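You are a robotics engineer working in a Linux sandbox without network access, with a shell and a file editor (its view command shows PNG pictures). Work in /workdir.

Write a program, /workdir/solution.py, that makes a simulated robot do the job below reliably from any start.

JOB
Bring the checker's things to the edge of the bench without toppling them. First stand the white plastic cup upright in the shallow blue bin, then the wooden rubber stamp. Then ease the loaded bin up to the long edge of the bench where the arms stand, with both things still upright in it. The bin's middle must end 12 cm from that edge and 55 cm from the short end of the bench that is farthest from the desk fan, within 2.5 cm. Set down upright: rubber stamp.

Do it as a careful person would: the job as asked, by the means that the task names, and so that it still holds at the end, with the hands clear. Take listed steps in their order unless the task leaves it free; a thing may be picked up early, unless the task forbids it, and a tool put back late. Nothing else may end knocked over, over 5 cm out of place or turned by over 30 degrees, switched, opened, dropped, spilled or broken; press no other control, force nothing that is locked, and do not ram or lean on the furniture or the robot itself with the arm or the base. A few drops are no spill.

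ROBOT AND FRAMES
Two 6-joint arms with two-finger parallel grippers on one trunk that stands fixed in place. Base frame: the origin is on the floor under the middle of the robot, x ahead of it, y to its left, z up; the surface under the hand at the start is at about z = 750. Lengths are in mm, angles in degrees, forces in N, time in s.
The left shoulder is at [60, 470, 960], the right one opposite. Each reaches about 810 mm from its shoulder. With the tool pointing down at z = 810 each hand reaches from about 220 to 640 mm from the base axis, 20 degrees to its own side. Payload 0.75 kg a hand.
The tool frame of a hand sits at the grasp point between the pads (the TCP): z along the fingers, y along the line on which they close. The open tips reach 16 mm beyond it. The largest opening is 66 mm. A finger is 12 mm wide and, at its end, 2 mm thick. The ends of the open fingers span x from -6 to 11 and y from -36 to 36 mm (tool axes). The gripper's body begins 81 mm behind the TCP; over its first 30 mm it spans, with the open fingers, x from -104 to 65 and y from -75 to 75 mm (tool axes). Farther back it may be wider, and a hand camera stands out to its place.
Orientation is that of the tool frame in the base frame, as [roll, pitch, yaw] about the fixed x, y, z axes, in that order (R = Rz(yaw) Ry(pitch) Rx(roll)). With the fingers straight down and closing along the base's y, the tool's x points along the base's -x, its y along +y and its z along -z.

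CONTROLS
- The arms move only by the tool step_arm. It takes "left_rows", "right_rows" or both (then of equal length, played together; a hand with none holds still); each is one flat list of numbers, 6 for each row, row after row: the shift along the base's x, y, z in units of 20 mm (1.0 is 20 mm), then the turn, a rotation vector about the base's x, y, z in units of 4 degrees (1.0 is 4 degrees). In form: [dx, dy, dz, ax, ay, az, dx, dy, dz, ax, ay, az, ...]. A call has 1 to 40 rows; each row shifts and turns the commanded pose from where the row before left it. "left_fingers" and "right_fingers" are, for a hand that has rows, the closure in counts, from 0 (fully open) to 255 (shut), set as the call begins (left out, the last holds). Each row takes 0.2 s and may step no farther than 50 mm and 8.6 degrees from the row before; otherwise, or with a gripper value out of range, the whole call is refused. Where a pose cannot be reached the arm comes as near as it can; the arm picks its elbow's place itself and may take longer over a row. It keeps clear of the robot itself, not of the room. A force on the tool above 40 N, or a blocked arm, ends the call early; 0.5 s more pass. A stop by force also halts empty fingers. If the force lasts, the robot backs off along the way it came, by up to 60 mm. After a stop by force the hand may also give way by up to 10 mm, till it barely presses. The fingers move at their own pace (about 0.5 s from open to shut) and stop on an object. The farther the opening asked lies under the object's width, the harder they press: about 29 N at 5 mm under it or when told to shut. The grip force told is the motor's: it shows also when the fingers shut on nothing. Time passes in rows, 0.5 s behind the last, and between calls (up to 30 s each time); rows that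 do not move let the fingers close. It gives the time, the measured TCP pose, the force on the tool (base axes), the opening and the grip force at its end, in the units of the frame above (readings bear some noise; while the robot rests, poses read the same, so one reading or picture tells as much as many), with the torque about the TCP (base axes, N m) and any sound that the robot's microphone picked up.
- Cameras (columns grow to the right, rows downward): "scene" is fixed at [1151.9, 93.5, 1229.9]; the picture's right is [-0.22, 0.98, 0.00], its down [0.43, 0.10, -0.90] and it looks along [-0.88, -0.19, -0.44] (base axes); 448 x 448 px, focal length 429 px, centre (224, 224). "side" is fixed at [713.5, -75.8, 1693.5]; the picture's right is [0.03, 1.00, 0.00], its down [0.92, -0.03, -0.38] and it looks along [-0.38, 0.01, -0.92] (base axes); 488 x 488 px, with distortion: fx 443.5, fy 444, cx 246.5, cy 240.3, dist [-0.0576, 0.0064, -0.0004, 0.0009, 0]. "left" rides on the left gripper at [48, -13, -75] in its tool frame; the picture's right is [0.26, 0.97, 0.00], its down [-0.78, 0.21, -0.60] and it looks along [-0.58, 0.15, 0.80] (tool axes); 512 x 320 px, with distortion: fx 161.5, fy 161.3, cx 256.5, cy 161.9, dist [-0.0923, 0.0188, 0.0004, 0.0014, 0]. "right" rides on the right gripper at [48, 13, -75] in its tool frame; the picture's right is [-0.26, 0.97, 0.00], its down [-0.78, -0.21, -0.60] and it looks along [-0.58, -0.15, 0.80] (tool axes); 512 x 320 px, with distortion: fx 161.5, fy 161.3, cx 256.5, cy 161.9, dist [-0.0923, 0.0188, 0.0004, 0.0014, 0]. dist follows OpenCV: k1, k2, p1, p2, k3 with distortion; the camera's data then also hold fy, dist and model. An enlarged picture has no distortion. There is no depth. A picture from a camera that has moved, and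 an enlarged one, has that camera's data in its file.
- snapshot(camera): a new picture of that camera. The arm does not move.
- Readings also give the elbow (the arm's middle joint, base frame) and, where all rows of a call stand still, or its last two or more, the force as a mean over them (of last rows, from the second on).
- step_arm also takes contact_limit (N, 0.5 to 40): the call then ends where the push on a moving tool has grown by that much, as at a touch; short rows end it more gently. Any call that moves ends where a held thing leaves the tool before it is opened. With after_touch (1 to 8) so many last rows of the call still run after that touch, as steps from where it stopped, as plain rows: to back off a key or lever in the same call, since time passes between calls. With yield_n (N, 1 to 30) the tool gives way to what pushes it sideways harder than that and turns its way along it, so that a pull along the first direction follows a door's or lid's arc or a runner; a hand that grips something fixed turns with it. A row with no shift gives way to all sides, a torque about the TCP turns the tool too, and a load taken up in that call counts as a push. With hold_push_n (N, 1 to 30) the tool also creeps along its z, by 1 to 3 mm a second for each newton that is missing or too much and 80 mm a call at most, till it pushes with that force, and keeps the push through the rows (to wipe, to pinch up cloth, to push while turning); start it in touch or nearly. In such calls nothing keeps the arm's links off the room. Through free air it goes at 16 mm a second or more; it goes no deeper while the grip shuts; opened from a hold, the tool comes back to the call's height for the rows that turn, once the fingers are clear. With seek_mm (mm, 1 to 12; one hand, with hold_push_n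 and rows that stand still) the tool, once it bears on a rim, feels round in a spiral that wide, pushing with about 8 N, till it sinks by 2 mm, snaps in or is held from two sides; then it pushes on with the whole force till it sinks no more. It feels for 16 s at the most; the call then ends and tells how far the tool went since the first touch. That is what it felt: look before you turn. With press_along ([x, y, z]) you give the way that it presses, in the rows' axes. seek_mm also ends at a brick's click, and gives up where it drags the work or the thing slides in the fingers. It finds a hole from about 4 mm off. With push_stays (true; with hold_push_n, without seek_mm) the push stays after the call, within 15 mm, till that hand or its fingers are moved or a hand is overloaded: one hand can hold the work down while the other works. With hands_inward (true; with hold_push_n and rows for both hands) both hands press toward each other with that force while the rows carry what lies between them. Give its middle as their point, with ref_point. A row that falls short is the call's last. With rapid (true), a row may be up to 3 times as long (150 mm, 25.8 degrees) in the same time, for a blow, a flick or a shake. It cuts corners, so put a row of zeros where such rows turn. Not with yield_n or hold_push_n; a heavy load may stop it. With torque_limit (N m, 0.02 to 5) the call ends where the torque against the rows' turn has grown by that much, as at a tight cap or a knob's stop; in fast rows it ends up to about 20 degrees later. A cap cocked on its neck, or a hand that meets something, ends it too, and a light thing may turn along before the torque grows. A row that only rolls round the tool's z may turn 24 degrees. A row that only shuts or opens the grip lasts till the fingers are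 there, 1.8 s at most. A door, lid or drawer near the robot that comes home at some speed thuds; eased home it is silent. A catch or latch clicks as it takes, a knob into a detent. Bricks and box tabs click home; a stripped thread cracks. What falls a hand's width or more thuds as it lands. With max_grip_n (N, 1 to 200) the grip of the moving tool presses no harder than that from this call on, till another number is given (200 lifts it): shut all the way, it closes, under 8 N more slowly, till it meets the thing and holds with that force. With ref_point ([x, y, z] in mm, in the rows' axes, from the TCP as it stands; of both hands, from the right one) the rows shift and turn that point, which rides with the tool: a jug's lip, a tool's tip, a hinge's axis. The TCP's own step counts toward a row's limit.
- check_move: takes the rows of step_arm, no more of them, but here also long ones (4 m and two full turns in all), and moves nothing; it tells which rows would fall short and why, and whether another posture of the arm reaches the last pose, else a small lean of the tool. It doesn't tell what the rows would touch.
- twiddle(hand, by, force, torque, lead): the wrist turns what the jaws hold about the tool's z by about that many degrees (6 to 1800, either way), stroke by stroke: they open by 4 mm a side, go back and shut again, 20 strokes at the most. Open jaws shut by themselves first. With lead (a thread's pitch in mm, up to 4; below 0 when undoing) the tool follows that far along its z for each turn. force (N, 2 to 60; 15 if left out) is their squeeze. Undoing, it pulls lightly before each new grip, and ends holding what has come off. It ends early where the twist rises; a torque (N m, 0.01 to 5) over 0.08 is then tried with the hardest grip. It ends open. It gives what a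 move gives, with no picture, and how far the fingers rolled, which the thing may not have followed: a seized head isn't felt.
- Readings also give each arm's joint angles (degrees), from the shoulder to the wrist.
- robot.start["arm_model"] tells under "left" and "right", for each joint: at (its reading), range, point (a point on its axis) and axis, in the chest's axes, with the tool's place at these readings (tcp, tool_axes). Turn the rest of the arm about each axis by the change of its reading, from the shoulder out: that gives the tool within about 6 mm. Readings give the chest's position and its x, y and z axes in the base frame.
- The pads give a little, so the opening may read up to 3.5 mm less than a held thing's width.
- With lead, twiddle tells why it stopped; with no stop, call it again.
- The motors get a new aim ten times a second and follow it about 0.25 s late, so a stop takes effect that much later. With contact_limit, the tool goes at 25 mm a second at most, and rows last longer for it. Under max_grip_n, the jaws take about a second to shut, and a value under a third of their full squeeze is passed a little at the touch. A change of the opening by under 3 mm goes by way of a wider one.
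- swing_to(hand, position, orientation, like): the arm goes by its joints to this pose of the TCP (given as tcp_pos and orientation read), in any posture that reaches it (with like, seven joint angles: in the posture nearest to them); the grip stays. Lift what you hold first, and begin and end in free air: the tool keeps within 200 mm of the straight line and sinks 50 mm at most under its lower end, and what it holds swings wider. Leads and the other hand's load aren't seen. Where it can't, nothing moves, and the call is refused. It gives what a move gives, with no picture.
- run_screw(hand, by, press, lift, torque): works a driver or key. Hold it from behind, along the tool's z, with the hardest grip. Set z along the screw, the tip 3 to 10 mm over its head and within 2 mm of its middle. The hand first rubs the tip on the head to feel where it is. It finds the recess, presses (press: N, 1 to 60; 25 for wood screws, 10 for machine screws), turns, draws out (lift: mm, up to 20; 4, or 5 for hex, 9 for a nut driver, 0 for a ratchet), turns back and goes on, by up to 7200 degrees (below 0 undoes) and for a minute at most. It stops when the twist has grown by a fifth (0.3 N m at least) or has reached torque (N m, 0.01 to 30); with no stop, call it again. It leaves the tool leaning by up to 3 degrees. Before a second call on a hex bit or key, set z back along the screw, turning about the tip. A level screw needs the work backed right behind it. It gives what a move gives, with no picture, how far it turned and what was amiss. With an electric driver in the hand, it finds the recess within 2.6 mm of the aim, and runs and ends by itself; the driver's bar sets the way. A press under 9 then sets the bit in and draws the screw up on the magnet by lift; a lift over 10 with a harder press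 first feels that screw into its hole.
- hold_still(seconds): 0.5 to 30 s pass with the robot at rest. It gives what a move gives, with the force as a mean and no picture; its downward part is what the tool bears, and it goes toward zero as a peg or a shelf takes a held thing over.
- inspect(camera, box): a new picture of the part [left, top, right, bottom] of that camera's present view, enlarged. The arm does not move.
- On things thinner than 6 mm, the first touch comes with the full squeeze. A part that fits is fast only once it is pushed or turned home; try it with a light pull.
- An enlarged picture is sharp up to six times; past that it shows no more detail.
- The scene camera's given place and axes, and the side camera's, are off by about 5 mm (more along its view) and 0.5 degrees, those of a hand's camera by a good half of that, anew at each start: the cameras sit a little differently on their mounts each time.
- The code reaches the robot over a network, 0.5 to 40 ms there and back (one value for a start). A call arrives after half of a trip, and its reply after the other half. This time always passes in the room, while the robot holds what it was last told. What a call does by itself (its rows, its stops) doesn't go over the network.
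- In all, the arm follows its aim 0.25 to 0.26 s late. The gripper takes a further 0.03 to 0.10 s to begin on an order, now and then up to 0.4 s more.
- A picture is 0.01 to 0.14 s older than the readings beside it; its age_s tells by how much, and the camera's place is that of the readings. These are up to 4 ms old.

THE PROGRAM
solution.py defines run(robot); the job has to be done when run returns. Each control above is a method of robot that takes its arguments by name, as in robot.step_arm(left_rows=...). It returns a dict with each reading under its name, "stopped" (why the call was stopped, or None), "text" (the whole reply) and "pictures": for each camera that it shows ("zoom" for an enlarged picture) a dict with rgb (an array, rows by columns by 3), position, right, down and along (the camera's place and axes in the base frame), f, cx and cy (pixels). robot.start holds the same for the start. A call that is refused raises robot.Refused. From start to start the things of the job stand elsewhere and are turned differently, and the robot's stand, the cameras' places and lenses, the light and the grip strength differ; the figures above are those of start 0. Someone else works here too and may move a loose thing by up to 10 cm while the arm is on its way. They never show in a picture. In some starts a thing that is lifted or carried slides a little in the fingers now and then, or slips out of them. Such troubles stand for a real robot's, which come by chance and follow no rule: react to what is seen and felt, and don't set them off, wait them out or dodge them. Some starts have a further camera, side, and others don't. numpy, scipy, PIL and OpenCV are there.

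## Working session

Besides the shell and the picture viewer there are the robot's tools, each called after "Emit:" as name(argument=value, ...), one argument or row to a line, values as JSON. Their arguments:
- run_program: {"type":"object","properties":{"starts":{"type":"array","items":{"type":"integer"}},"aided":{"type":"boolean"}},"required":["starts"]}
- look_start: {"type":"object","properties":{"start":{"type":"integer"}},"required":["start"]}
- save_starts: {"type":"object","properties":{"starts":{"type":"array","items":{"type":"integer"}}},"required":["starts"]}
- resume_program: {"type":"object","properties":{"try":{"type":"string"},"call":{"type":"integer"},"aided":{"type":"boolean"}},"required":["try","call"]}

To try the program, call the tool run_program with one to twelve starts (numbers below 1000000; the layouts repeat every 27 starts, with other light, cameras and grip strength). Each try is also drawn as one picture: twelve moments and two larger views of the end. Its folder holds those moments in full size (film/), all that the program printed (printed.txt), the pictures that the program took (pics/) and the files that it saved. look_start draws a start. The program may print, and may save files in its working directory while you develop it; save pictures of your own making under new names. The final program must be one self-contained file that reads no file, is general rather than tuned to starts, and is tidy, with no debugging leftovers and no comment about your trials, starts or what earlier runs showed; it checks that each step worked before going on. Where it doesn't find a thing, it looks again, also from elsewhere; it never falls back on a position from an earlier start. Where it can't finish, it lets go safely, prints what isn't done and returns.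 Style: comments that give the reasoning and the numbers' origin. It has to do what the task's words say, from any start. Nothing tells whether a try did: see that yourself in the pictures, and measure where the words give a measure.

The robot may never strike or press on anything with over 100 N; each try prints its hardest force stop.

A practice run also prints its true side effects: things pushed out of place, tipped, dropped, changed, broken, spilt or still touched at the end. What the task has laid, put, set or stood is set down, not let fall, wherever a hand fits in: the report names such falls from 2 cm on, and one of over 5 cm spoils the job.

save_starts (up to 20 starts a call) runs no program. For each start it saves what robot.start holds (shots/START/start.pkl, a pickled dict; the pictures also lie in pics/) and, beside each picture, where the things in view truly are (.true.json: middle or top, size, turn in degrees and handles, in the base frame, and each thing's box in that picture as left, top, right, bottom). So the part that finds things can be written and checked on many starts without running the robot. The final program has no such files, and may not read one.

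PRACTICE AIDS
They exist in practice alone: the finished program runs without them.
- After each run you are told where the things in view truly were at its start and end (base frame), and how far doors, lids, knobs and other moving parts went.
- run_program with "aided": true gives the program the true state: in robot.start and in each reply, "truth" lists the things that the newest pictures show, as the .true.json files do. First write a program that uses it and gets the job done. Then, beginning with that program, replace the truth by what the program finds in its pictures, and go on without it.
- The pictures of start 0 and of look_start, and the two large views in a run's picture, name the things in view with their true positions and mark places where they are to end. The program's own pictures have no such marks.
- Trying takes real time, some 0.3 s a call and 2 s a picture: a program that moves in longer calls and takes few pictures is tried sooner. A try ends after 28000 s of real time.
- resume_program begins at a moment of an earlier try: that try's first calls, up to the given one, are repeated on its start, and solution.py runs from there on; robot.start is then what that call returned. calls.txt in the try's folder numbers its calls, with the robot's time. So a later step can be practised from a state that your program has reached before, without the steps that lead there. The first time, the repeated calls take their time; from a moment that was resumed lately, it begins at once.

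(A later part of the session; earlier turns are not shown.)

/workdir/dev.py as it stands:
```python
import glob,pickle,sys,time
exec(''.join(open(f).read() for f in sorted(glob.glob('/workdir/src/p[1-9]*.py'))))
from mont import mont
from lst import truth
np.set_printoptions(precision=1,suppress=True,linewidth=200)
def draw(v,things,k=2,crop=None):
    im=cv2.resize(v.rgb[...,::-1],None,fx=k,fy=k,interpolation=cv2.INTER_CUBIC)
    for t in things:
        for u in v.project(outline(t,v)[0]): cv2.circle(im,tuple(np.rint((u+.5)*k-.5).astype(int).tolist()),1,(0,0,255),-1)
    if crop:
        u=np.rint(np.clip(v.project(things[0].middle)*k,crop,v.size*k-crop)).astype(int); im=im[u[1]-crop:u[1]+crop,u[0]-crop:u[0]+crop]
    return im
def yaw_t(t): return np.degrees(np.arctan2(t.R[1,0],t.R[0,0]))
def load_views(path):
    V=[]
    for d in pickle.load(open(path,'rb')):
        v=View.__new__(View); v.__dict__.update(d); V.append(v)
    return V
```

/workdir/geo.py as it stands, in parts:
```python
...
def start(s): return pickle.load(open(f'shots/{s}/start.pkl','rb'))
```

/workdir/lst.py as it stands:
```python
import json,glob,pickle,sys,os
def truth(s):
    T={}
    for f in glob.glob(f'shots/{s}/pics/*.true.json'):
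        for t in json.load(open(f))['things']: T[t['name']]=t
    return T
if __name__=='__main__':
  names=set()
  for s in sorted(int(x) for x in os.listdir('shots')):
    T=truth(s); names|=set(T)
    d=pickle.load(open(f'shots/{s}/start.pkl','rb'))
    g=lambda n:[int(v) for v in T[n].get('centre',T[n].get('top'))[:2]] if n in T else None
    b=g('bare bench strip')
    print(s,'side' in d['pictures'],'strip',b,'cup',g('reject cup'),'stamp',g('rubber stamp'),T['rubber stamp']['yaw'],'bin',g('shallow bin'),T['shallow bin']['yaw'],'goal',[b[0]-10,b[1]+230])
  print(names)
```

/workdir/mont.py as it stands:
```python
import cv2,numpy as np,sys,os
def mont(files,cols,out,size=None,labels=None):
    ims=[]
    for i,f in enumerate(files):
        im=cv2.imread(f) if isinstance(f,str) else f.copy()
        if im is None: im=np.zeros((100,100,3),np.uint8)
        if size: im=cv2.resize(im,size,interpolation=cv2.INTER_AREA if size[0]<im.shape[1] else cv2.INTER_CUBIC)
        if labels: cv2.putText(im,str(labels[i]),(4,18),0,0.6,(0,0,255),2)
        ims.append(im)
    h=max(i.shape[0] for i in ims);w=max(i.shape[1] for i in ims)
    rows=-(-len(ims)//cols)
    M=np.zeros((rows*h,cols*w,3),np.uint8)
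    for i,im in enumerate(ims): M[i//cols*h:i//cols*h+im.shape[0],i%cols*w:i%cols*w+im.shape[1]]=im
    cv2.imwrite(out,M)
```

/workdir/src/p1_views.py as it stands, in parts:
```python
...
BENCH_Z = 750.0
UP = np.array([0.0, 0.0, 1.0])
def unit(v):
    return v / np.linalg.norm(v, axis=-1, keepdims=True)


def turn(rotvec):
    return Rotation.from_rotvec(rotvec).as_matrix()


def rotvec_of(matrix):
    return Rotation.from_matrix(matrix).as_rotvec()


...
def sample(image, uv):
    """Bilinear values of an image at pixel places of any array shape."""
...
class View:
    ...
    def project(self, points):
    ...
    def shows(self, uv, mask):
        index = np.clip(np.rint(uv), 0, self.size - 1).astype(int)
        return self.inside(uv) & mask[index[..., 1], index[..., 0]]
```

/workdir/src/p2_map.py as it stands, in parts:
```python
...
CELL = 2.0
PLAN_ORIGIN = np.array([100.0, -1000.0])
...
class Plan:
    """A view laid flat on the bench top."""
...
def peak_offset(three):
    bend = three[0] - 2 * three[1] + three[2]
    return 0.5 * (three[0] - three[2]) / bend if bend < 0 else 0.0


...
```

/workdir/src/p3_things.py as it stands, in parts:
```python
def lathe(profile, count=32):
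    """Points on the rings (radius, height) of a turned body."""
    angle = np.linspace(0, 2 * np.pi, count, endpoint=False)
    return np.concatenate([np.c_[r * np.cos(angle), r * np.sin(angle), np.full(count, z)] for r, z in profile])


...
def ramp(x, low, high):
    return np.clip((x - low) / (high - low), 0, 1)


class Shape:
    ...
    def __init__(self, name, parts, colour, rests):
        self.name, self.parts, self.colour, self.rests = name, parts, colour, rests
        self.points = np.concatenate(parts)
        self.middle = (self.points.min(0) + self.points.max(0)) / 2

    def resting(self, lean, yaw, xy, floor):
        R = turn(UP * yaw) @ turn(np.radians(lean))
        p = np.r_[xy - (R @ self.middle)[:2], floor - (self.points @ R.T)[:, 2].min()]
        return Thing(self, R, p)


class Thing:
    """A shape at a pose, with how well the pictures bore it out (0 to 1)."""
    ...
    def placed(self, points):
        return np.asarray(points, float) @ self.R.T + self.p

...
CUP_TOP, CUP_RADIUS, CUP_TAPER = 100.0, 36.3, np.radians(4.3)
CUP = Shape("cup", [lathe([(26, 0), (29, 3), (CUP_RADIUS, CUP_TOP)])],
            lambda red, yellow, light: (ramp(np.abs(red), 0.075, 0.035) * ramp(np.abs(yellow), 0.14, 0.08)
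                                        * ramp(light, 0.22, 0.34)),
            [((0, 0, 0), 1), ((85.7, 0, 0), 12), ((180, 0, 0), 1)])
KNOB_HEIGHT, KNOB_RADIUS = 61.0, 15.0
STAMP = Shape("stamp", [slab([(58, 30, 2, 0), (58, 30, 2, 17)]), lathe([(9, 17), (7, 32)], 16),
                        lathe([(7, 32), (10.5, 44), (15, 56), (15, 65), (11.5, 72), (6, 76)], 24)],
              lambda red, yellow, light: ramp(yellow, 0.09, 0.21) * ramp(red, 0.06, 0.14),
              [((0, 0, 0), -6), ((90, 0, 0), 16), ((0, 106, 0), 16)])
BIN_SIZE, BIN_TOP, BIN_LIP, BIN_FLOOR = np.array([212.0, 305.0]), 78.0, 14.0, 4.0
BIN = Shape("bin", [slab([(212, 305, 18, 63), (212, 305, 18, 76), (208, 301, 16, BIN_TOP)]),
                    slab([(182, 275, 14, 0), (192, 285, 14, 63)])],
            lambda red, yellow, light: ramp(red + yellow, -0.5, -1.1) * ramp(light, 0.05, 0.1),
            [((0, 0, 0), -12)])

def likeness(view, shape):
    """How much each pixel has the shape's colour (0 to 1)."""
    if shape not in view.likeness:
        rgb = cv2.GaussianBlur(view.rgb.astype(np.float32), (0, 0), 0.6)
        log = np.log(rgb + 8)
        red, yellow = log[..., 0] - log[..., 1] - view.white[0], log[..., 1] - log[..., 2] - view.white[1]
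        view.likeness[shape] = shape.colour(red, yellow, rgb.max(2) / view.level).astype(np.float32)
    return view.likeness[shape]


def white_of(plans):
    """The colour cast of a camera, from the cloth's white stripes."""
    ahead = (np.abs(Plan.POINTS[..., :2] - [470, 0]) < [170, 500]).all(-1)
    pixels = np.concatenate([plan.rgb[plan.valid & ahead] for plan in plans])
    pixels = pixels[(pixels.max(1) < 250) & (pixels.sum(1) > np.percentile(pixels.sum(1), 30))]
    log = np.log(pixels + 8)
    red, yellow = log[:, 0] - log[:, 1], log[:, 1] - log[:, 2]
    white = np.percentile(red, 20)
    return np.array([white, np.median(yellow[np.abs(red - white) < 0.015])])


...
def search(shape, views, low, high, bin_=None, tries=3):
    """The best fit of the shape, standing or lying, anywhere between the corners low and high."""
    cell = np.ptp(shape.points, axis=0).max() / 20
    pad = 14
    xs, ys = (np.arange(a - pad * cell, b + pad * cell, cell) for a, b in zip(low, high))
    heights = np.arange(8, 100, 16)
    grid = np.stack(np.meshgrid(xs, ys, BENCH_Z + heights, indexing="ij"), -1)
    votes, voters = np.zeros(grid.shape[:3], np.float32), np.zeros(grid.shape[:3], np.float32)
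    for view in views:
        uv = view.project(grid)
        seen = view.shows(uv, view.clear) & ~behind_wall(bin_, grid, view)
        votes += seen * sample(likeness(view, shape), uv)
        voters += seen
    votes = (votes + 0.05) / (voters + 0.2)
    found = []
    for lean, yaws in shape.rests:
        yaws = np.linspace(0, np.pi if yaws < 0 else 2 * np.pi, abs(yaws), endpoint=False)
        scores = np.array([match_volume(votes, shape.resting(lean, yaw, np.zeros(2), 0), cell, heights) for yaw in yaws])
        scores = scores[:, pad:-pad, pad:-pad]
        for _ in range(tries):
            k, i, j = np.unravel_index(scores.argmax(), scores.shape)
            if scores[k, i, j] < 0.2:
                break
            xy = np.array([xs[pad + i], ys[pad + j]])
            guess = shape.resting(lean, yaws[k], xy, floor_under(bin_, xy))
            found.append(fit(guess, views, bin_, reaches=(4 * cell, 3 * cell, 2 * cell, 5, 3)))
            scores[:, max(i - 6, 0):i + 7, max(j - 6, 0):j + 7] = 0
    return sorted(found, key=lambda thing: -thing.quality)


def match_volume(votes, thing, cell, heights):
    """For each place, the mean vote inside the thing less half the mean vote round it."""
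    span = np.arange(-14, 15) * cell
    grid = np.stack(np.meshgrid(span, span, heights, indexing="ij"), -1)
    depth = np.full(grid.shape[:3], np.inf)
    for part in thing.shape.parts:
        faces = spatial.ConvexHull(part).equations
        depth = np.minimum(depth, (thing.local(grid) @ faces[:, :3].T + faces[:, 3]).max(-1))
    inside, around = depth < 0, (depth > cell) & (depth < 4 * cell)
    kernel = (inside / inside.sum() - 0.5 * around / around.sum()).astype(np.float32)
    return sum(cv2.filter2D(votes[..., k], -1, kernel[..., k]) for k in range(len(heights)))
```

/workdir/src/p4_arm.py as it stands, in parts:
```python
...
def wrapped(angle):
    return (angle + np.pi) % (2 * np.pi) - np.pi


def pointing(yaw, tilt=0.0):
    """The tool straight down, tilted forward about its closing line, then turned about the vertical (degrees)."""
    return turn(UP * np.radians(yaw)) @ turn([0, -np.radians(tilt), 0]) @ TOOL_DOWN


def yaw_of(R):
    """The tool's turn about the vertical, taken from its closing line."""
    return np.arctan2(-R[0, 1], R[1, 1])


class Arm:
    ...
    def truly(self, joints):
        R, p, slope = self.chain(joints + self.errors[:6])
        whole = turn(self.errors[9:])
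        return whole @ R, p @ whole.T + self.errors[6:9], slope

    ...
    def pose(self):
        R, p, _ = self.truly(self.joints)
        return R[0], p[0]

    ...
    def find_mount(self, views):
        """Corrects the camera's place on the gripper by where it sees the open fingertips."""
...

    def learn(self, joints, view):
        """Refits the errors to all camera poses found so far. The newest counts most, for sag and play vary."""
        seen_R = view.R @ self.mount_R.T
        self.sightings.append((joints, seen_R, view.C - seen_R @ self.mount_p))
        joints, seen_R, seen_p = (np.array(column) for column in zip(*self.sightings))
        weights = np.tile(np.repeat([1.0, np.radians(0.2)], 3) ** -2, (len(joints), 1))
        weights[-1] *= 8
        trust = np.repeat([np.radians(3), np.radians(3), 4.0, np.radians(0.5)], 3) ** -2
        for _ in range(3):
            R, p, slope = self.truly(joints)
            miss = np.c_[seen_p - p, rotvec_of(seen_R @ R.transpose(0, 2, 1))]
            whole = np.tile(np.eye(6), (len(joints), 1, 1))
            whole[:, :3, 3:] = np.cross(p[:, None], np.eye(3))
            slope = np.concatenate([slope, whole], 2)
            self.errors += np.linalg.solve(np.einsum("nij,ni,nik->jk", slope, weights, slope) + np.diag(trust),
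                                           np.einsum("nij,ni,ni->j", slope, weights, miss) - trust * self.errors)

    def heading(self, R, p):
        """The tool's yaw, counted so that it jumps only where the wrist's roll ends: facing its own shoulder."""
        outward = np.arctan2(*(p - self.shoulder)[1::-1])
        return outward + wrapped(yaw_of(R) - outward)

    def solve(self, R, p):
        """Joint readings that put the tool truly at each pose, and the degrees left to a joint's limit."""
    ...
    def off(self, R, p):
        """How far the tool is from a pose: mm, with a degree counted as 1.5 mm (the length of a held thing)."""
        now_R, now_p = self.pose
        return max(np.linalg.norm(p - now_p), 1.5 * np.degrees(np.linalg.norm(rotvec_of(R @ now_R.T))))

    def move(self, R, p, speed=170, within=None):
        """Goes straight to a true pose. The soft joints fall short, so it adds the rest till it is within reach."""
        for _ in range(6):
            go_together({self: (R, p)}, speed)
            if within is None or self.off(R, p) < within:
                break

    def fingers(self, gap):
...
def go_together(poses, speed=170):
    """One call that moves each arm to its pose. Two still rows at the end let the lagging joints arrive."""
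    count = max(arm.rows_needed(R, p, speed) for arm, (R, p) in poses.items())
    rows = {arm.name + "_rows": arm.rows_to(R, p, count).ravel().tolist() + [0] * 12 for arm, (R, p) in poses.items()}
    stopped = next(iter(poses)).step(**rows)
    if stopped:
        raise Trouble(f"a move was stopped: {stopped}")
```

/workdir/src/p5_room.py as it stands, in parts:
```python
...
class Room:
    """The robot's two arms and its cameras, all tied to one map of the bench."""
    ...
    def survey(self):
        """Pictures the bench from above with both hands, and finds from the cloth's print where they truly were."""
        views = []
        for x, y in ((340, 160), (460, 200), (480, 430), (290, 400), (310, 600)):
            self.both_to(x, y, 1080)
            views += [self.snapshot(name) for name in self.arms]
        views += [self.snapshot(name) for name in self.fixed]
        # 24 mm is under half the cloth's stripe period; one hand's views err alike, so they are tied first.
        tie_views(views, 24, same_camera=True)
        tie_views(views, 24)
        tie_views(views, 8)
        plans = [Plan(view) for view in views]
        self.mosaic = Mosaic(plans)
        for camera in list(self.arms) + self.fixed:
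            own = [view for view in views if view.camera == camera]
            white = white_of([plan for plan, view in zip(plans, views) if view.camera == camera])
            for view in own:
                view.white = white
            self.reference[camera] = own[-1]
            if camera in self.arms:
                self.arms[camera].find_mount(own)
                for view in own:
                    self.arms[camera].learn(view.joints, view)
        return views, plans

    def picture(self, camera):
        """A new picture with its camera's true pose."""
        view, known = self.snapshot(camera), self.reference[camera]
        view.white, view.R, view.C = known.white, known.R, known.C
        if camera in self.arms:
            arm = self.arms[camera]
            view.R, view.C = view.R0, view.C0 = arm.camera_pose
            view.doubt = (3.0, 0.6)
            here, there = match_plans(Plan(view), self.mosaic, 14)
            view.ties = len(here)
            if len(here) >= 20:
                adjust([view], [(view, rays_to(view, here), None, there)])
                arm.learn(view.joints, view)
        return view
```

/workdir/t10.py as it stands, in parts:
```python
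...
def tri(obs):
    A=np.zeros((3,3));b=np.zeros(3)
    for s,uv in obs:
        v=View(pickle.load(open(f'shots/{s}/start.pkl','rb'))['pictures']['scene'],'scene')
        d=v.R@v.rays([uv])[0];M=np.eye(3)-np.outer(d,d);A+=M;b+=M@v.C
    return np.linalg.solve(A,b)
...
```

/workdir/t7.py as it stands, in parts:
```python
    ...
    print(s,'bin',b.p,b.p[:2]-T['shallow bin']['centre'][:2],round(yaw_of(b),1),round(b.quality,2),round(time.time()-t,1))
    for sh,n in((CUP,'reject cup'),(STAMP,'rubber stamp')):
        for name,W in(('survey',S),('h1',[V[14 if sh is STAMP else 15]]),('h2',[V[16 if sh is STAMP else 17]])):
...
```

View /workdir/v/a.png

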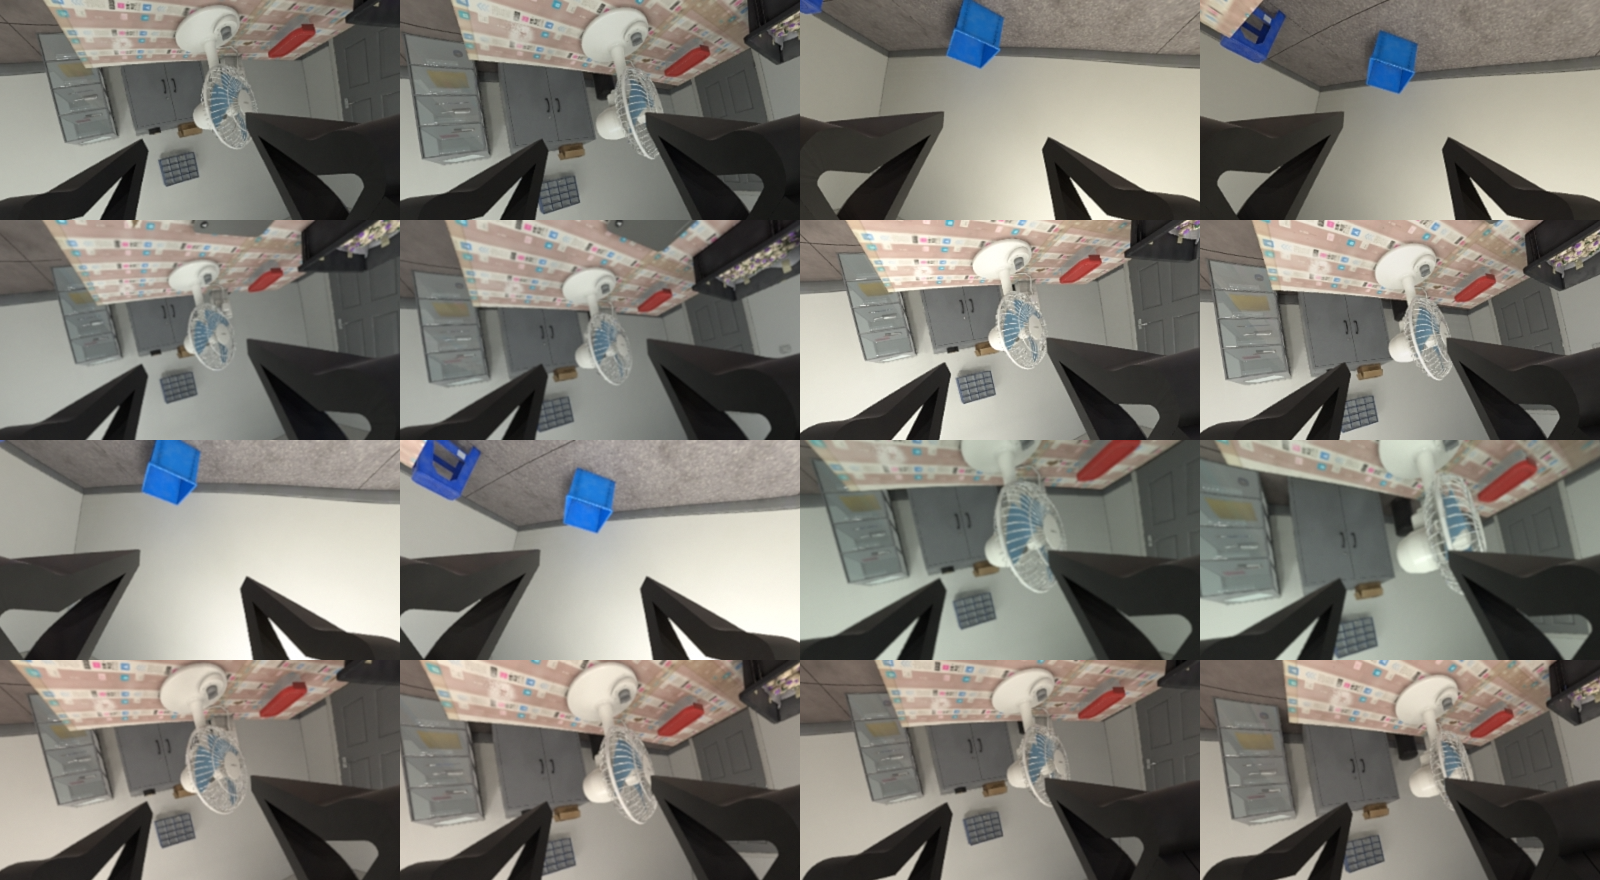

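```bash
cd /workdir && cat > src/p6_bench.py <<'E'


def fan_evidence(view):
    """How fan-like the best place in this view is (0 to 1), and that place.

    The fan is a white foot 170 mm across, with the pink cloth round it and blue blades 265 mm above it."""
    places = np.stack(np.meshgrid(np.arange(250, 1000, 15.0), np.arange(-1300, 1300, 15.0), BENCH_Z), -1).reshape(-1, 3)
    red, yellow, _ = tints(view)

    def share(image, profile):
        uv = view.project(places[:, None] + lathe(profile, 12))
        seen = view.shows(uv, view.clear)
        return (sample(image.astype(np.float32), uv) * seen).sum(1) / np.maximum(seen.sum(1), 6 * len(profile))

    foot = share(likeness(view, CUP), [(40, 25), (65, 20)])
    cloth = share(ramp(red, 0.04, 0.1), [(110, 0), (135, 0)])
    blades = share(ramp(red + yellow, -0.12, -0.3), [(r, z) for r in (20, 50) for z in (205, 235, 265, 295)])
    # The cloth is half pink, and wires and gaps leave a third of the head blue.
    score = np.minimum(foot, np.minimum(cloth / 0.5, blades / 0.33))
    return score.max(), places[score.argmax()]


def bench_edge(plans, axis, outward, span, lengthwise):
    """The line where the bright cloth gives way to the floor, across the plan's given axis (0: x, 1: y).

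    It is sought within span, from the stretch lengthwise. Gives a point, the unit normal into the bench,
    and the length (mm) along which the step was seen."""
    across = np.arange(span[0] - 30, span[1] + 30, 1.0)[::-outward]
    along = np.arange(*lengthwise, 4.0)
    light = [np.log(plan.rgb.sum(2) + 20) for plan in plans]
    best = (0.0, None, None)
    for slope in np.arange(-0.04, 0.041, 0.005):
        grid = np.stack(np.broadcast_arrays(across[:, None] + slope * (along - along.mean()), along), -1)
        cells = ((grid if axis == 0 else grid[..., ::-1]) - PLAN_ORIGIN)[..., ::-1] / CELL
        votes, voters = 0, 0
        for plan, values in zip(plans, light):
            values, blind = sample(values, cells), sample((~plan.valid).astype(np.float32), cells)
            weight = sample(plan.sharpness, cells) ** 2 * (cv2.blur(blind, (1, 25)) < 0.001)
            # A step counts if it shows both right at the line and 25 mm to either side, which print does not.
            steps = [np.roll(blurred, -(width + 1) // 2, 0) - np.roll(blurred, (width + 1) // 2, 0)
                     for width in (5, 25) for blurred in [cv2.blur(values, (1, width))]]
            votes, voters = votes + weight * ramp(np.minimum(steps[0], 0.6) * ramp(steps[1], 0.1, 0.3), 0.03, 0.5), voters + weight
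        length = 4 * (votes / (voters + 0.01))[30:-30].sum(1)
        if length.max() > best[0]:
            order = slice(None, None, 1 if axis == 0 else -1)
            best = (length.max(), np.array([across[30 + length.argmax()], along.mean()])[order],
                    -outward * unit(np.array([1, -slope]))[order])
    return best[1], best[2], best[0]
E
python3 - <<'E'
s=open('src/p3_things.py').read()
a=s.index('def likeness(');b=s.index('def white_of')
s=s[:a]+'''def tints(view):
    """Each pixel's redness and yellowness (log ratios, 0 for white) and its brightness."""
    rgb = cv2.GaussianBlur(view.rgb.astype(np.float32), (0, 0), 0.6)
    log = np.log(rgb + 8)
    return log[..., 0] - log[..., 1] - view.white[0], log[..., 1] - log[..., 2] - view.white[1], rgb.max(2) / view.level


def likeness(view, shape):
    """How much each pixel has the shape's colour (0 to 1)."""
    if shape not in view.likeness:
        view.likeness[shape] = shape.colour(*tints(view)).astype(np.float32)
    return view.likeness[shape]


'''+s[b:]
open('src/p3_things.py','w').write(s)
E
cat > t11.py <<'E'
from dev import *
for s in (2,5,12,14,21,4):
    V=load_views(f'runs/006_start{s}/views.pkl'); T=truth(s); sx,sy=T['bare bench strip']['top'][:2]
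    print(s,[(round(float(a),2),b[:2].tolist()) for a,b in map(fan_evidence,V[-4:])],'others',max(round(float(fan_evidence(v)[0]),2) for v in V[:10:2]))
    t=time.time();P=[Plan(v) for v in V[:12]];t1=time.time()
    e=bench_edge(P,0,-1,(140,450),(-500,600)); f=bench_edge(P,1,1,(350,950),(e[0][0]+10,e[0][0]+410))
    b=search(BIN,V[:12],(300,-400),(750,400))[0]
    print('   edge',e[0][0]-(sx-130),round(np.degrees(e[1][1]),1),round(e[2]),'end',f[0][1]-(sy+780),round(np.degrees(f[1][0]),1),round(f[2]),'bin',b.p[:2]-T['shallow bin']['centre'][:2],round(yaw_t(b),1),round(t1-t,1),round(time.time()-t1,1))
E
python3 t11.py
```

```text
2 [(0.0, [250.0, -1300.0]), (0.82, [640.0, -910.0]), (0.29, [820.0, 665.0]), (0.84, [655.0, -895.0])] others 0.85
   edge 0.0 0.0 854 end -5.0 -0.0 284 bin [1.5 0.3] -0.2 0.7 1.4
5 [(0.0, [250.0, -1300.0]), (0.83, [625.0, -985.0]), (0.0, [250.0, -1300.0]), (0.83, [625.0, -985.0])] others 0.62
   edge 0.0 -0.3 768 end -5.0 -0.0 290 bin [-0.1 -3.8] -0.2 0.7 1.4
12 [(0.0, [250.0, -1300.0]), (0.85, [625.0, -955.0]), (0.0, [250.0, -1300.0]), (0.88, [625.0, -955.0])] others 0.75
   edge 0.0 0.0 905 end -4.0 -0.0 222 bin [3.3 0.3] -0.0 0.7 1.5
14 [(0.0, [250.0, -1300.0]), (0.95, [580.0, -850.0]), (0.34, [790.0, 665.0]), (0.61, [700.0, -835.0])] others 0.65
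   edge 4.0 -0.3 308 end -4.0 -0.0 282 bin [0.7 0.4] -0.2 0.7 1.4
21 [(0.01, [505.0, 770.0]), (0.8, [580.0, -880.0]), (0.29, [790.0, 680.0]), (0.88, [580.0, -880.0])] others 0.68
   edge 8.0 0.0 341 end 2.0 -0.0 323 bin [3.4 3.8] -0.1 0.7 1.4
4 [(0.0, [250.0, -1300.0]), (0.88, [670.0, -895.0]), (0.33, [820.0, 665.0]), (0.79, [715.0, -895.0])] others 0.77
   edge 3.0 0.0 871 end -6.0 0.3 212 bin [4.3 2. ] -0.0 0.7 1.4
```

```bash
cd /workdir && cat > t11.py <<'E'
from dev import *
ims=[]
for s in (21,4):
    V=load_views(f'runs/006_start{s}/views.pkl'); T=truth(s); sx,sy=T['bare bench strip']['top'][:2]
    b=search(BIN,V[:12],(300,-400),(750,400))[0]; g=b.p[:2]-T['shallow bin']['centre'][:2]
    for i in (6,8,11):
        v=V[i]
        X,Y=np.meshgrid(np.arange(-50,100,.5)+sx-130+g[0],np.arange(-200,50,.5)+sy+780+g[1],indexing='ij')
        im=sample(v.rgb,v.project(np.dstack([X,Y,0*X+750])))[...,::-1].copy()
        im[100,::6]=(0,0,255); im[::6,400]=(0,0,255); ims.append(im)
mont(ims,3,'v/a.png')
E
python3 t11.py
```

```text
(no output)
```

View /workdir/v/a.png

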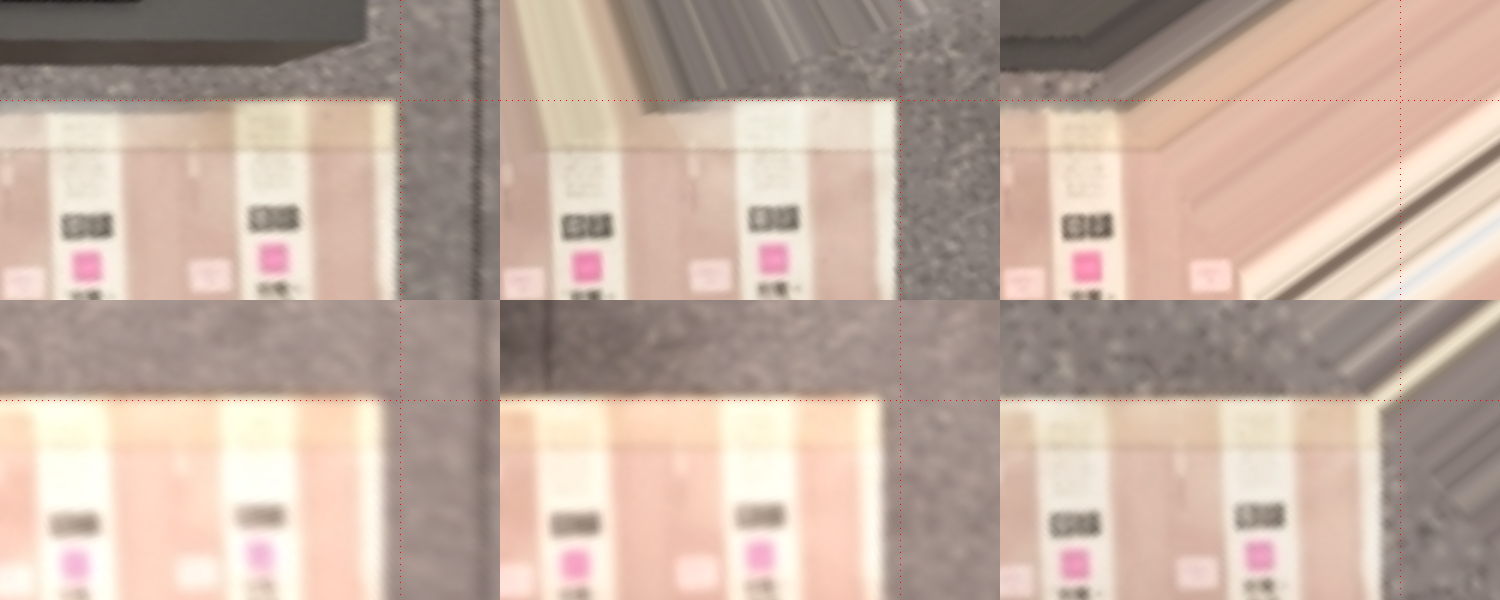

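```bash
cd /workdir && python3 - <<'E'
s=open('src/p4_arm.py').read()
a=s.index('    def learn(');b=s.index('    def heading')
s=s[:a]+'''    def learn(self, view):
        """Adds a picture whose true camera pose is known. It counts most, for sag and play vary with the posture."""
        self.sightings.append(view)
        self.fit_errors(newest=8)

    def fit_errors(self, newest=1):
        """Fits the errors to the camera poses seen so far. Gives the squared misfit that is left."""
        joints = np.array([view.joints for view in self.sightings])
        seen_R = np.array([view.R for view in self.sightings]) @ self.mount_R.T
        seen_p = np.array([view.C for view in self.sightings]) - seen_R @ self.mount_p
        # A sighting is good to 1 mm and 0.2 degrees. The joints are off by 3 degrees, the map by 4 mm and half a degree.
        weights = np.tile(np.repeat([1.0, np.radians(0.2)], 3) ** -2, (len(joints), 1))
        weights[-1] *= newest
        trust = np.repeat([np.radians(3), np.radians(3), 4.0, np.radians(0.5)], 3) ** -2
        for _ in range(4):
            R, p, slope = self.truly(joints)
            miss = np.c_[seen_p - p, rotvec_of(seen_R @ R.transpose(0, 2, 1))]
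            whole = np.tile(np.eye(6), (len(joints), 1, 1))
            whole[:, :3, 3:] = np.cross(p[:, None], np.eye(3))
            slope = np.concatenate([slope, whole], 2)
            self.errors += np.linalg.solve(np.einsum("nij,ni,nik->jk", slope, weights, slope) + np.diag(trust),
                                           np.einsum("nij,ni,ni->j", slope, weights, miss) - trust * self.errors)
        return (weights * miss ** 2).sum() + trust @ self.errors ** 2

'''+s[b:]
open('src/p4_arm.py','w').write(s)
E
cat > t12.py <<'E'
from dev import *
for s in (2,5,12,14,21,4):
    V=load_views(f'runs/006_start{s}/views.pkl')[:12]; T=truth(s); sx,sy=T['bare bench strip']['top'][:2]
    class Rb: start=pickle.load(open(f'shots/{s}/start.pkl','rb'))
    room=Room(Rb)
    for a in room.arms.values():
        a.sightings=[v for v in V if v.camera==a.name]; a.find_mount(a.sightings)
    P=[Plan(v) for v in V]
    f=bench_edge(P,1,1,(350,950),(sx-120,sx+280))
    b=search(BIN,V,(300,-400),(750,400))[0];c=search(CUP,V,(200,-600),(750,600),b)[0];st=search(STAMP,V,(200,-600),(750,600),b)[0]
    true1=(sy+780-T['reject cup']['centre'][1])/(f[0][1]-c.p[1]); true2=np.linalg.norm(np.subtract(T['reject cup']['centre'],T['rubber stamp']['centre'])[:2])/np.linalg.norm((c.p-st.p)[:2])
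    C=[v.C.copy() for v in V]; cost=[];A=np.array([400,0,750.])
    for k in (.99,1,1.01):
        for v,c0 in zip(V,C): v.C=A+k*(c0-A)
        cost.append([a.fit_errors() for a in room.arms.values()]+[sum(((v.C-v.C0)**2).sum()/36 for v in V[10:])])
    cost=np.array(cost)
    print(s,'true scale %.2f %.2f'%(100*true1-100,100*true2-100),'fit %.2f'%peak_offset(-cost.sum(1)),'arms only %.2f'%peak_offset(-cost[:,:2].sum(1)),cost.T.tolist().__repr__()[:0],cost.T.ravel())
E
python3 t12.py
```

```text
2 true scale 0.53 0.11 fit 0.03 arms only 0.11  [16.5  3.1 10.  14.6  3.5 12.3  8.2  0.5 13.7]
5 true scale 0.56 -0.00 fit -0.14 arms only -0.09  [15.9  3.2 10.4 15.3 11.6 28.1  4.3  2.1 12.3]
12 true scale 0.27 -0.15 fit 0.11 arms only 0.17  [16.3  6.3 16.6 20.8  4.1  7.1  6.6  2.1  9.1]
14 true scale 0.56 0.19 fit 0.16 arms only 0.14  [19.5  4.9 10.5 14.9  4.1 13.  11.5  2.8  5.8]
21 true scale 0.14 -0.44 fit -0.25 arms only -0.24  [12.3  4.6 17.2  6.3  3.3 20.5  3.4  1.6 10. ]
4 true scale 0.79 0.38 fit 0.43 arms only 0.39  [28.3  6.6  4.5 17.7  4.4 10.7 22.8  2.7  2.9]
```

```bash
cd /workdir && python3 - <<'E'
s=open('src/p4_arm.py').read()
a=s.index('    def learn(');b=s.index('        joints = np.array([view.joints')
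s=s[:a]+'''    def learn(self, view):
        """Adds a picture whose true camera pose is known, and fits the errors to all such pictures."""
        self.sightings.append(view)
'''+s[b:]
s=s.replace("""        weights[-1] *= newest
""","""        # Sag and play vary with the posture, so the newest counts most.
        weights[-1] *= 8
""").replace("""        return (weights * miss ** 2).sum() + trust @ self.errors ** 2
""","")
s=s.replace('''        for _ in range(6):
            go_together({self: (R, p)}, speed)
            if within is None or self.off(R, p) < within:
                break
''','''        for _ in range(tries):
            go_together({self: (R, p)}, speed)
            LOG('move',self.name,p,self.pose[1]-p,np.degrees(rotvec_of(self.pose[0]@R.T)))
            if self.off(R, p) < within:
                break
''').replace("def move(self, R, p, speed=170, within=None):","def move(self, R, p, speed=170, within=15.0, tries=4):")
open('src/p4_arm.py','w').write(s)
s=open('src/p5_room.py').read()
s=s.replace(".learn(view.joints, view)",".learn(view)").replace("            view.ties = len(here)\n","")
s=s.replace("                arm.learn(view)\n        return view","                arm.learn(view)\n            LOG('reg',camera,len(here),view.C-view.C0,np.degrees(rotvec_of(view.R@view.R0.T)))\n        return view")
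open('src/p5_room.py','w').write(s)
s=open('src/p6_bench.py').read()
s=s.replace('"""How fan-like the best place in this view is (0 to 1), and that place.','"""How fan-like each place on the bench looks in this view (0 to 1).')
s=s.replace("""    score = np.minimum(foot, np.minimum(cloth / 0.5, blades / 0.33))
    return score.max(), places[score.argmax()]""","""    return np.minimum(foot, np.minimum(cloth / 0.5, blades / 0.33))""")
open('src/p6_bench.py','w').write(s)
E
cat > src/p0_log.py <<'E'
import time as _time, numpy as _np
_np.set_printoptions(precision=1,suppress=True,linewidth=200)
_T0=_time.time(); _LOOKS=[]
def LOG(*a):
    with open('log.txt','a') as f: print('%4.0f'%(_time.time()-_T0),*[round(float(x),2) if isinstance(x,(float,_np.floating)) else x for x in a],file=f)
def KEEP(views,things,tag):
    import pickle
    _LOOKS.append(tag)
    pickle.dump((tag,[dict(v.__dict__,likeness={}) for v in views],[(t.shape.name,t.R,t.p,t.quality) for t in things if t is not None]),open('look%02d.pkl'%len(_LOOKS),'wb'))
    LOG('look',len(_LOOKS),tag,*['%s %s tilt %.1f yaw %.1f q %.2f;'%(t.shape.name,t.p,t.tilt,_np.degrees(_np.arctan2(t.R[1,0],t.R[0,0])),t.quality) for t in things if t is not None])
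E
cat > src/p7_plan.py <<'E'


WRIST = 200.0
# Upper arm and forearm add up to 606 mm; at 597 the elbow is still bent by 20 degrees.
STRETCH = 597.0
# The robot's own table: its front edge and its top.
TABLE_X, TABLE_Z = 165.0, 838.0
# With the TCP this high the fingertips pass 30 mm over a standing cup.
TRAVEL_Z = 900.0


def gripper_points(gap):
    """Points on the fingers, which thicken toward their roots, and on the near end of the gripper's body."""
    points = []
    for z in np.arange(16, -81, -8):
        swell = min((16 - z) / 56, 1)
        points += list(itertools.product((-6 - 6 * swell, 1, 8 + 8 * swell),
                                         np.outer((-1, 1), (gap / 2, gap / 2 + 3 + 19 * swell)).ravel(), [z]))
    body = itertools.product(np.linspace(-104, 65, 9), np.linspace(-75, 75, 8), (-81, -111))
    return np.array(points + list(body))


def distance_to(thing, points):
    """Roughly how far each point is from the thing; the cup and the bin are hollow."""
    local = thing.local(points)
    if thing.shape is BIN:
        beyond = (np.abs(local[:, :2]) - BIN_SIZE / 2).max(1)
        walls = np.maximum(np.abs(beyond + BIN_LIP / 2) - BIN_LIP / 2, local[:, 2] - BIN_TOP)
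        return np.minimum(walls, np.maximum(beyond, local[:, 2] - BIN_FLOOR))
    if thing.shape is CUP:
        beyond = np.hypot(local[:, 0], local[:, 1]) - cup_radius(local[:, 2])
        return np.maximum(np.abs(beyond), np.abs(local[:, 2] - CUP_TOP / 2) - CUP_TOP / 2)
    return np.min([(local @ faces[:, :3].T + faces[:, 3]).max(1) for faces in thing.shape.faces], 0)


def cup_radius(height):
    """The radius of the middle of the cup's wall, which is 1.6 mm thick."""
    return CUP_RADIUS - 0.8 - (CUP_TOP - height) * np.tan(CUP_TAPER)


def clearance(points, things):
    gaps = [points[:, 2] - BENCH_Z, np.maximum(points[:, 0] - TABLE_X, points[:, 2] - TABLE_Z)]
    return np.min(gaps + [distance_to(thing, points) for thing in things])


def hover_over(p, lift):
    return np.r_[p[:2], max(p[2] + lift, TRAVEL_Z)]


def choose(arm, options, gap, things, lift):
    """The cheapest option (cost, R, p, ...) that the arm reaches, also from `lift` mm above, without touching things."""
    if not options:
        return None
    cost, R, p = (np.array([option[k] for option in options]) for k in range(3))
    above = np.array([hover_over(each, lift) for each in p])
    stretch = np.maximum(*(np.linalg.norm(each - WRIST * R[:, :, 2] - arm.shoulder, axis=1) for each in (p, above)))
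    outward = np.arctan2(*(p - arm.shoulder).T[1::-1])
    roll = wrapped(np.arctan2(-R[:, 0, 1], R[:, 1, 1]) - outward)
    # A stretched arm sags and a rolled wrist is near its limit.
    cost = cost + 3 * ramp(stretch, 540, STRETCH) ** 2 + (roll / np.radians(90)) ** 2
    hand = gripper_points(gap)
    for k in np.argsort(cost):
        if stretch[k] > STRETCH or abs(roll[k]) > np.radians(150):
            continue
        points = hand @ R[k].T + p[k]
        if (clearance(np.concatenate([points + UP * rise for rise in (0, 15, 30, 50)]), things) > 5
                and arm.solve([R[k], R[k]], [p[k], above[k]])[1].min() > 8):
            return (cost[k],) + tuple(options[k][1:])
    return None


def grip_on(shape, tilt, side):
    """The tool's pose in a standing thing's frame. The cup is wider than the jaws open, so they pinch its wall."""
    R = pointing(0, tilt)
    if shape is STAMP:
        # The knob lies 5 mm behind the TCP, which leaves it 21 mm of pad.
        return R, KNOB_HEIGHT * UP + 5 * R[:, 2]
    height = CUP_TOP - 12
    return turn([-side * CUP_TAPER, 0, 0]) @ R, np.array([0, side * cup_radius(height), height])


TURNS = turn(np.outer(np.radians(np.arange(0, 360, 15)), UP))
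# The jaws' opening round a thing: 12 mm or more to either side of it.
OPENING = {CUP: 36.0, STAMP: 60.0, BIN: 40.0}
# Carried this much higher than it stood, a thing passes 22 mm over the bin's rim.
CARRY = BIN_TOP + 22


def grasp_options(thing, grip):
    R, p = grip
    return [(0.0, thing.R @ about @ R, thing.placed(about @ p)) for about in TURNS]


def setting_options(shape, grip, spots):
    R, p = grip
    return [(cost, about @ R, spot + about @ p, spot) for cost, spot in spots for about in TURNS]


def spots_in_bin(shape, bin_, others):
    """Places on the bin's floor, 15 mm or more from its walls. The cup is best on the right and the stamp on the left."""
    spots = []
    for offset in itertools.product((-40, -20, 0, 20, 40), range(-88, 89, 22), [BIN_FLOOR]):
        spot = bin_.placed(offset)
        apart = min([distance_to(other, spot + lathe([(34, 15), (34, 40)], 12)).min() for other in others], default=99)
        if apart > 20:
            best = bin_.p + [-20, -70 if shape is CUP else 70, BIN_FLOOR]
            spots.append((np.sum((spot - best) ** 2) / 70 ** 2 + 2 * ramp(apart, 60, 20), spot))
    return spots


def plan_transfer(arms, thing, spots, others):
    """The best way (cost, arm, tool axes, TCP) to take the thing so that the same hand can stand it on one of the spots."""
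    ways = []
    sides = (1, -1) if thing.shape is CUP else (1,)
    for arm, tilt, side in itertools.product(arms, (0, 10, 20, 30, 40), sides):
        grip = grip_on(thing.shape, tilt, side)
        take = choose(arm, grasp_options(thing, grip), OPENING[thing.shape], others, 70)
        put = take and choose(arm, setting_options(thing.shape, grip, spots), OPENING[thing.shape], others, CARRY)
        if put:
            ways.append((take[0] + put[0] + (tilt / 20) ** 2, arm, take[1], take[2]))
    return min(ways, key=lambda way: way[0], default=None)
E
python3 - <<'E'
s=open('src/p3_things.py').read()
s=s.replace("""        self.middle = (self.points.min(0)""","""        self.faces = [np.unique(spatial.ConvexHull(part).equations.round(6), axis=0) for part in parts]
        self.middle = (self.points.min(0)""")
s=s.replace("""    for part in thing.shape.parts:
        faces = spatial.ConvexHull(part).equations
""","""    for faces in thing.shape.faces:
""")
open('src/p3_things.py','w').write(s)
E
sed -i 's/p\[1-9\]/p[0-9]/' dev.py
cat > t13.py <<'E'
from dev import *
for s in range(27):
    T=truth(s)
    class Rb: start=pickle.load(open(f'shots/{s}/start.pkl','rb'))
    room=Room(Rb);arms=list(room.arms.values())
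    mk=lambda sh,n: sh.resting((0,0,0),np.radians(T[n]['yaw']),np.array(T[n]['centre'][:2]),750)
    b,c,st=mk(BIN,'shallow bin'),mk(CUP,'reject cup'),mk(STAMP,'rubber stamp')
    out=[];t=time.time()
    for th,ot in((c,st),(st,None)):
        ot=ot or c
        spots=spots_in_bin(th.shape,b,[ot]); w=plan_transfer(arms,th,spots,[b,ot])
        if w is None: out.append('NONE');continue
        cost,a,R,p=w
        grip=(R,p-th.p); put=choose(a,setting_options(th.shape,grip,spots),OPENING[th.shape],[b,ot],CARRY)
        out.append('%s %.1f tilt %d yaw %d -> yaw %d at %s'%(a.name,cost,round(np.degrees(np.arccos(-R[2,2]))),np.degrees(yaw_of(R)),np.degrees(yaw_of(put[1])),(put[3]-b.p)[:2]))
        if th is c: c=Thing(CUP,np.eye(3),put[3])
    print(s,*out,round(time.time()-t,1),sep=' | ')
E
python3 t13.py
```

```text
0 | right 1.2 tilt 20 yaw 27 -> yaw 42 at [-40. -88.] | left 1.8 tilt 20 yaw -38 -> yaw -38 at [-40.  66.] | 0.2
1 | right 0.1 tilt 4 yaw 7 -> yaw 7 at [-40. -66.] | NONE | 0.2
2 | right 0.4 tilt 11 yaw 18 -> yaw 48 at [-20. -88.] | left 3.5 tilt 30 yaw -39 -> yaw -24 at [-40.  66.] | 0.2
3 | right 0.3 tilt 4 yaw 42 -> yaw -3 at [-40. -66.] | NONE | 0.2
4 | right 1.2 tilt 20 yaw 26 -> yaw 41 at [-40. -88.] | NONE | 0.2
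5 | right 0.6 tilt 11 yaw 38 -> yaw 38 at [-40. -88.] | right 4.6 tilt 40 yaw 60 -> yaw 0 at [-40.  66.] | 0.2
6 | right 1.1 tilt 20 yaw 55 -> yaw 55 at [-20. -88.] | left 0.7 tilt 10 yaw -50 -> yaw -50 at [-40.  88.] | 0.3
7 | right 0.4 tilt 11 yaw 11 -> yaw 11 at [-40. -66.] | right 3.1 tilt 30 yaw 54 -> yaw 23 at [-40.  66.] | 0.3
8 | right 0.9 tilt 11 yaw 61 -> yaw 45 at [-40. -88.] | NONE | 0.2
9 | right 1.3 tilt 20 yaw 31 -> yaw 46 at [-40. -88.] | right 8.2 tilt 40 yaw 59 -> yaw 14 at [-40.  44.] | 0.2
10 | right 0.3 tilt 11 yaw 46 -> yaw 31 at [-40. -66.] | left 1.1 tilt 10 yaw -46 -> yaw -46 at [-40.  88.] | 0.2
11 | right 0.4 tilt 11 yaw 23 -> yaw 53 at [-20. -88.] | right 2.8 tilt 20 yaw 54 -> yaw 39 at [-40.  44.] | 0.2
12 | right 0.6 tilt 11 yaw 44 -> yaw 44 at [-40. -88.] | right 4.7 tilt 40 yaw 48 -> yaw 3 at [-40.  44.] | 0.2
13 | right 2.1 tilt 20 yaw 38 -> yaw 68 at [-20. -88.] | left 0.8 tilt 10 yaw -15 -> yaw -46 at [-40.  88.] | 0.2
14 | right 2.1 tilt 20 yaw 32 -> yaw 47 at [-40. -88.] | left 0.8 tilt 10 yaw -17 -> yaw -47 at [-40.  88.] | 0.2
15 | right 0.4 tilt 11 yaw 26 -> yaw 41 at [-40. -88.] | left 3.6 tilt 30 yaw -61 -> yaw -45 at [-20.  66.] | 0.3
16 | right 0.0 tilt 4 yaw 6 -> yaw 22 at [-20. -66.] | right 3.4 tilt 30 yaw 60 -> yaw 29 at [-20.  88.] | 0.2
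17 | right 0.8 tilt 11 yaw 20 -> yaw 5 at [-40. -66.] | left 2.1 tilt 20 yaw -34 -> yaw -49 at [-20.  88.] | 0.3
18 | right 0.6 tilt 11 yaw 28 -> yaw 73 at [-20. -88.] | left 1.4 tilt 20 yaw -47 -> yaw -32 at [-40.  66.] | 0.2
19 | right 0.1 tilt 4 yaw 35 -> yaw 5 at [-20. -66.] | NONE | 0.2
20 | right 1.2 tilt 20 yaw 19 -> yaw 34 at [-40. -88.] | NONE | 0.2
21 | right 2.0 tilt 20 yaw 38 -> yaw 68 at [-20. -88.] | left 1.0 tilt 10 yaw -44 -> yaw -44 at [-40.  88.] | 0.2
22 | right 0.3 tilt 4 yaw 8 -> yaw -6 at [-40. -66.] | NONE | 0.2
23 | right 0.2 tilt 4 yaw 10 -> yaw -4 at [-40. -66.] | NONE | 0.2
24 | right 1.6 tilt 20 yaw 56 -> yaw 41 at [-40. -88.] | left 2.1 tilt 20 yaw -45 -> yaw -45 at [-40.  66.] | 0.3
25 | right 0.5 tilt 11 yaw 37 -> yaw 7 at [-40. -66.] | left 1.5 tilt 20 yaw -36 -> yaw -51 at [-20.  88.] | 0.2
26 | right 0.0 tilt 4 yaw 48 -> yaw 48 at [-20. -66.] | right 1.9 tilt 20 yaw 55 -> yaw 40 at [-20.  66.] | 0.3
```

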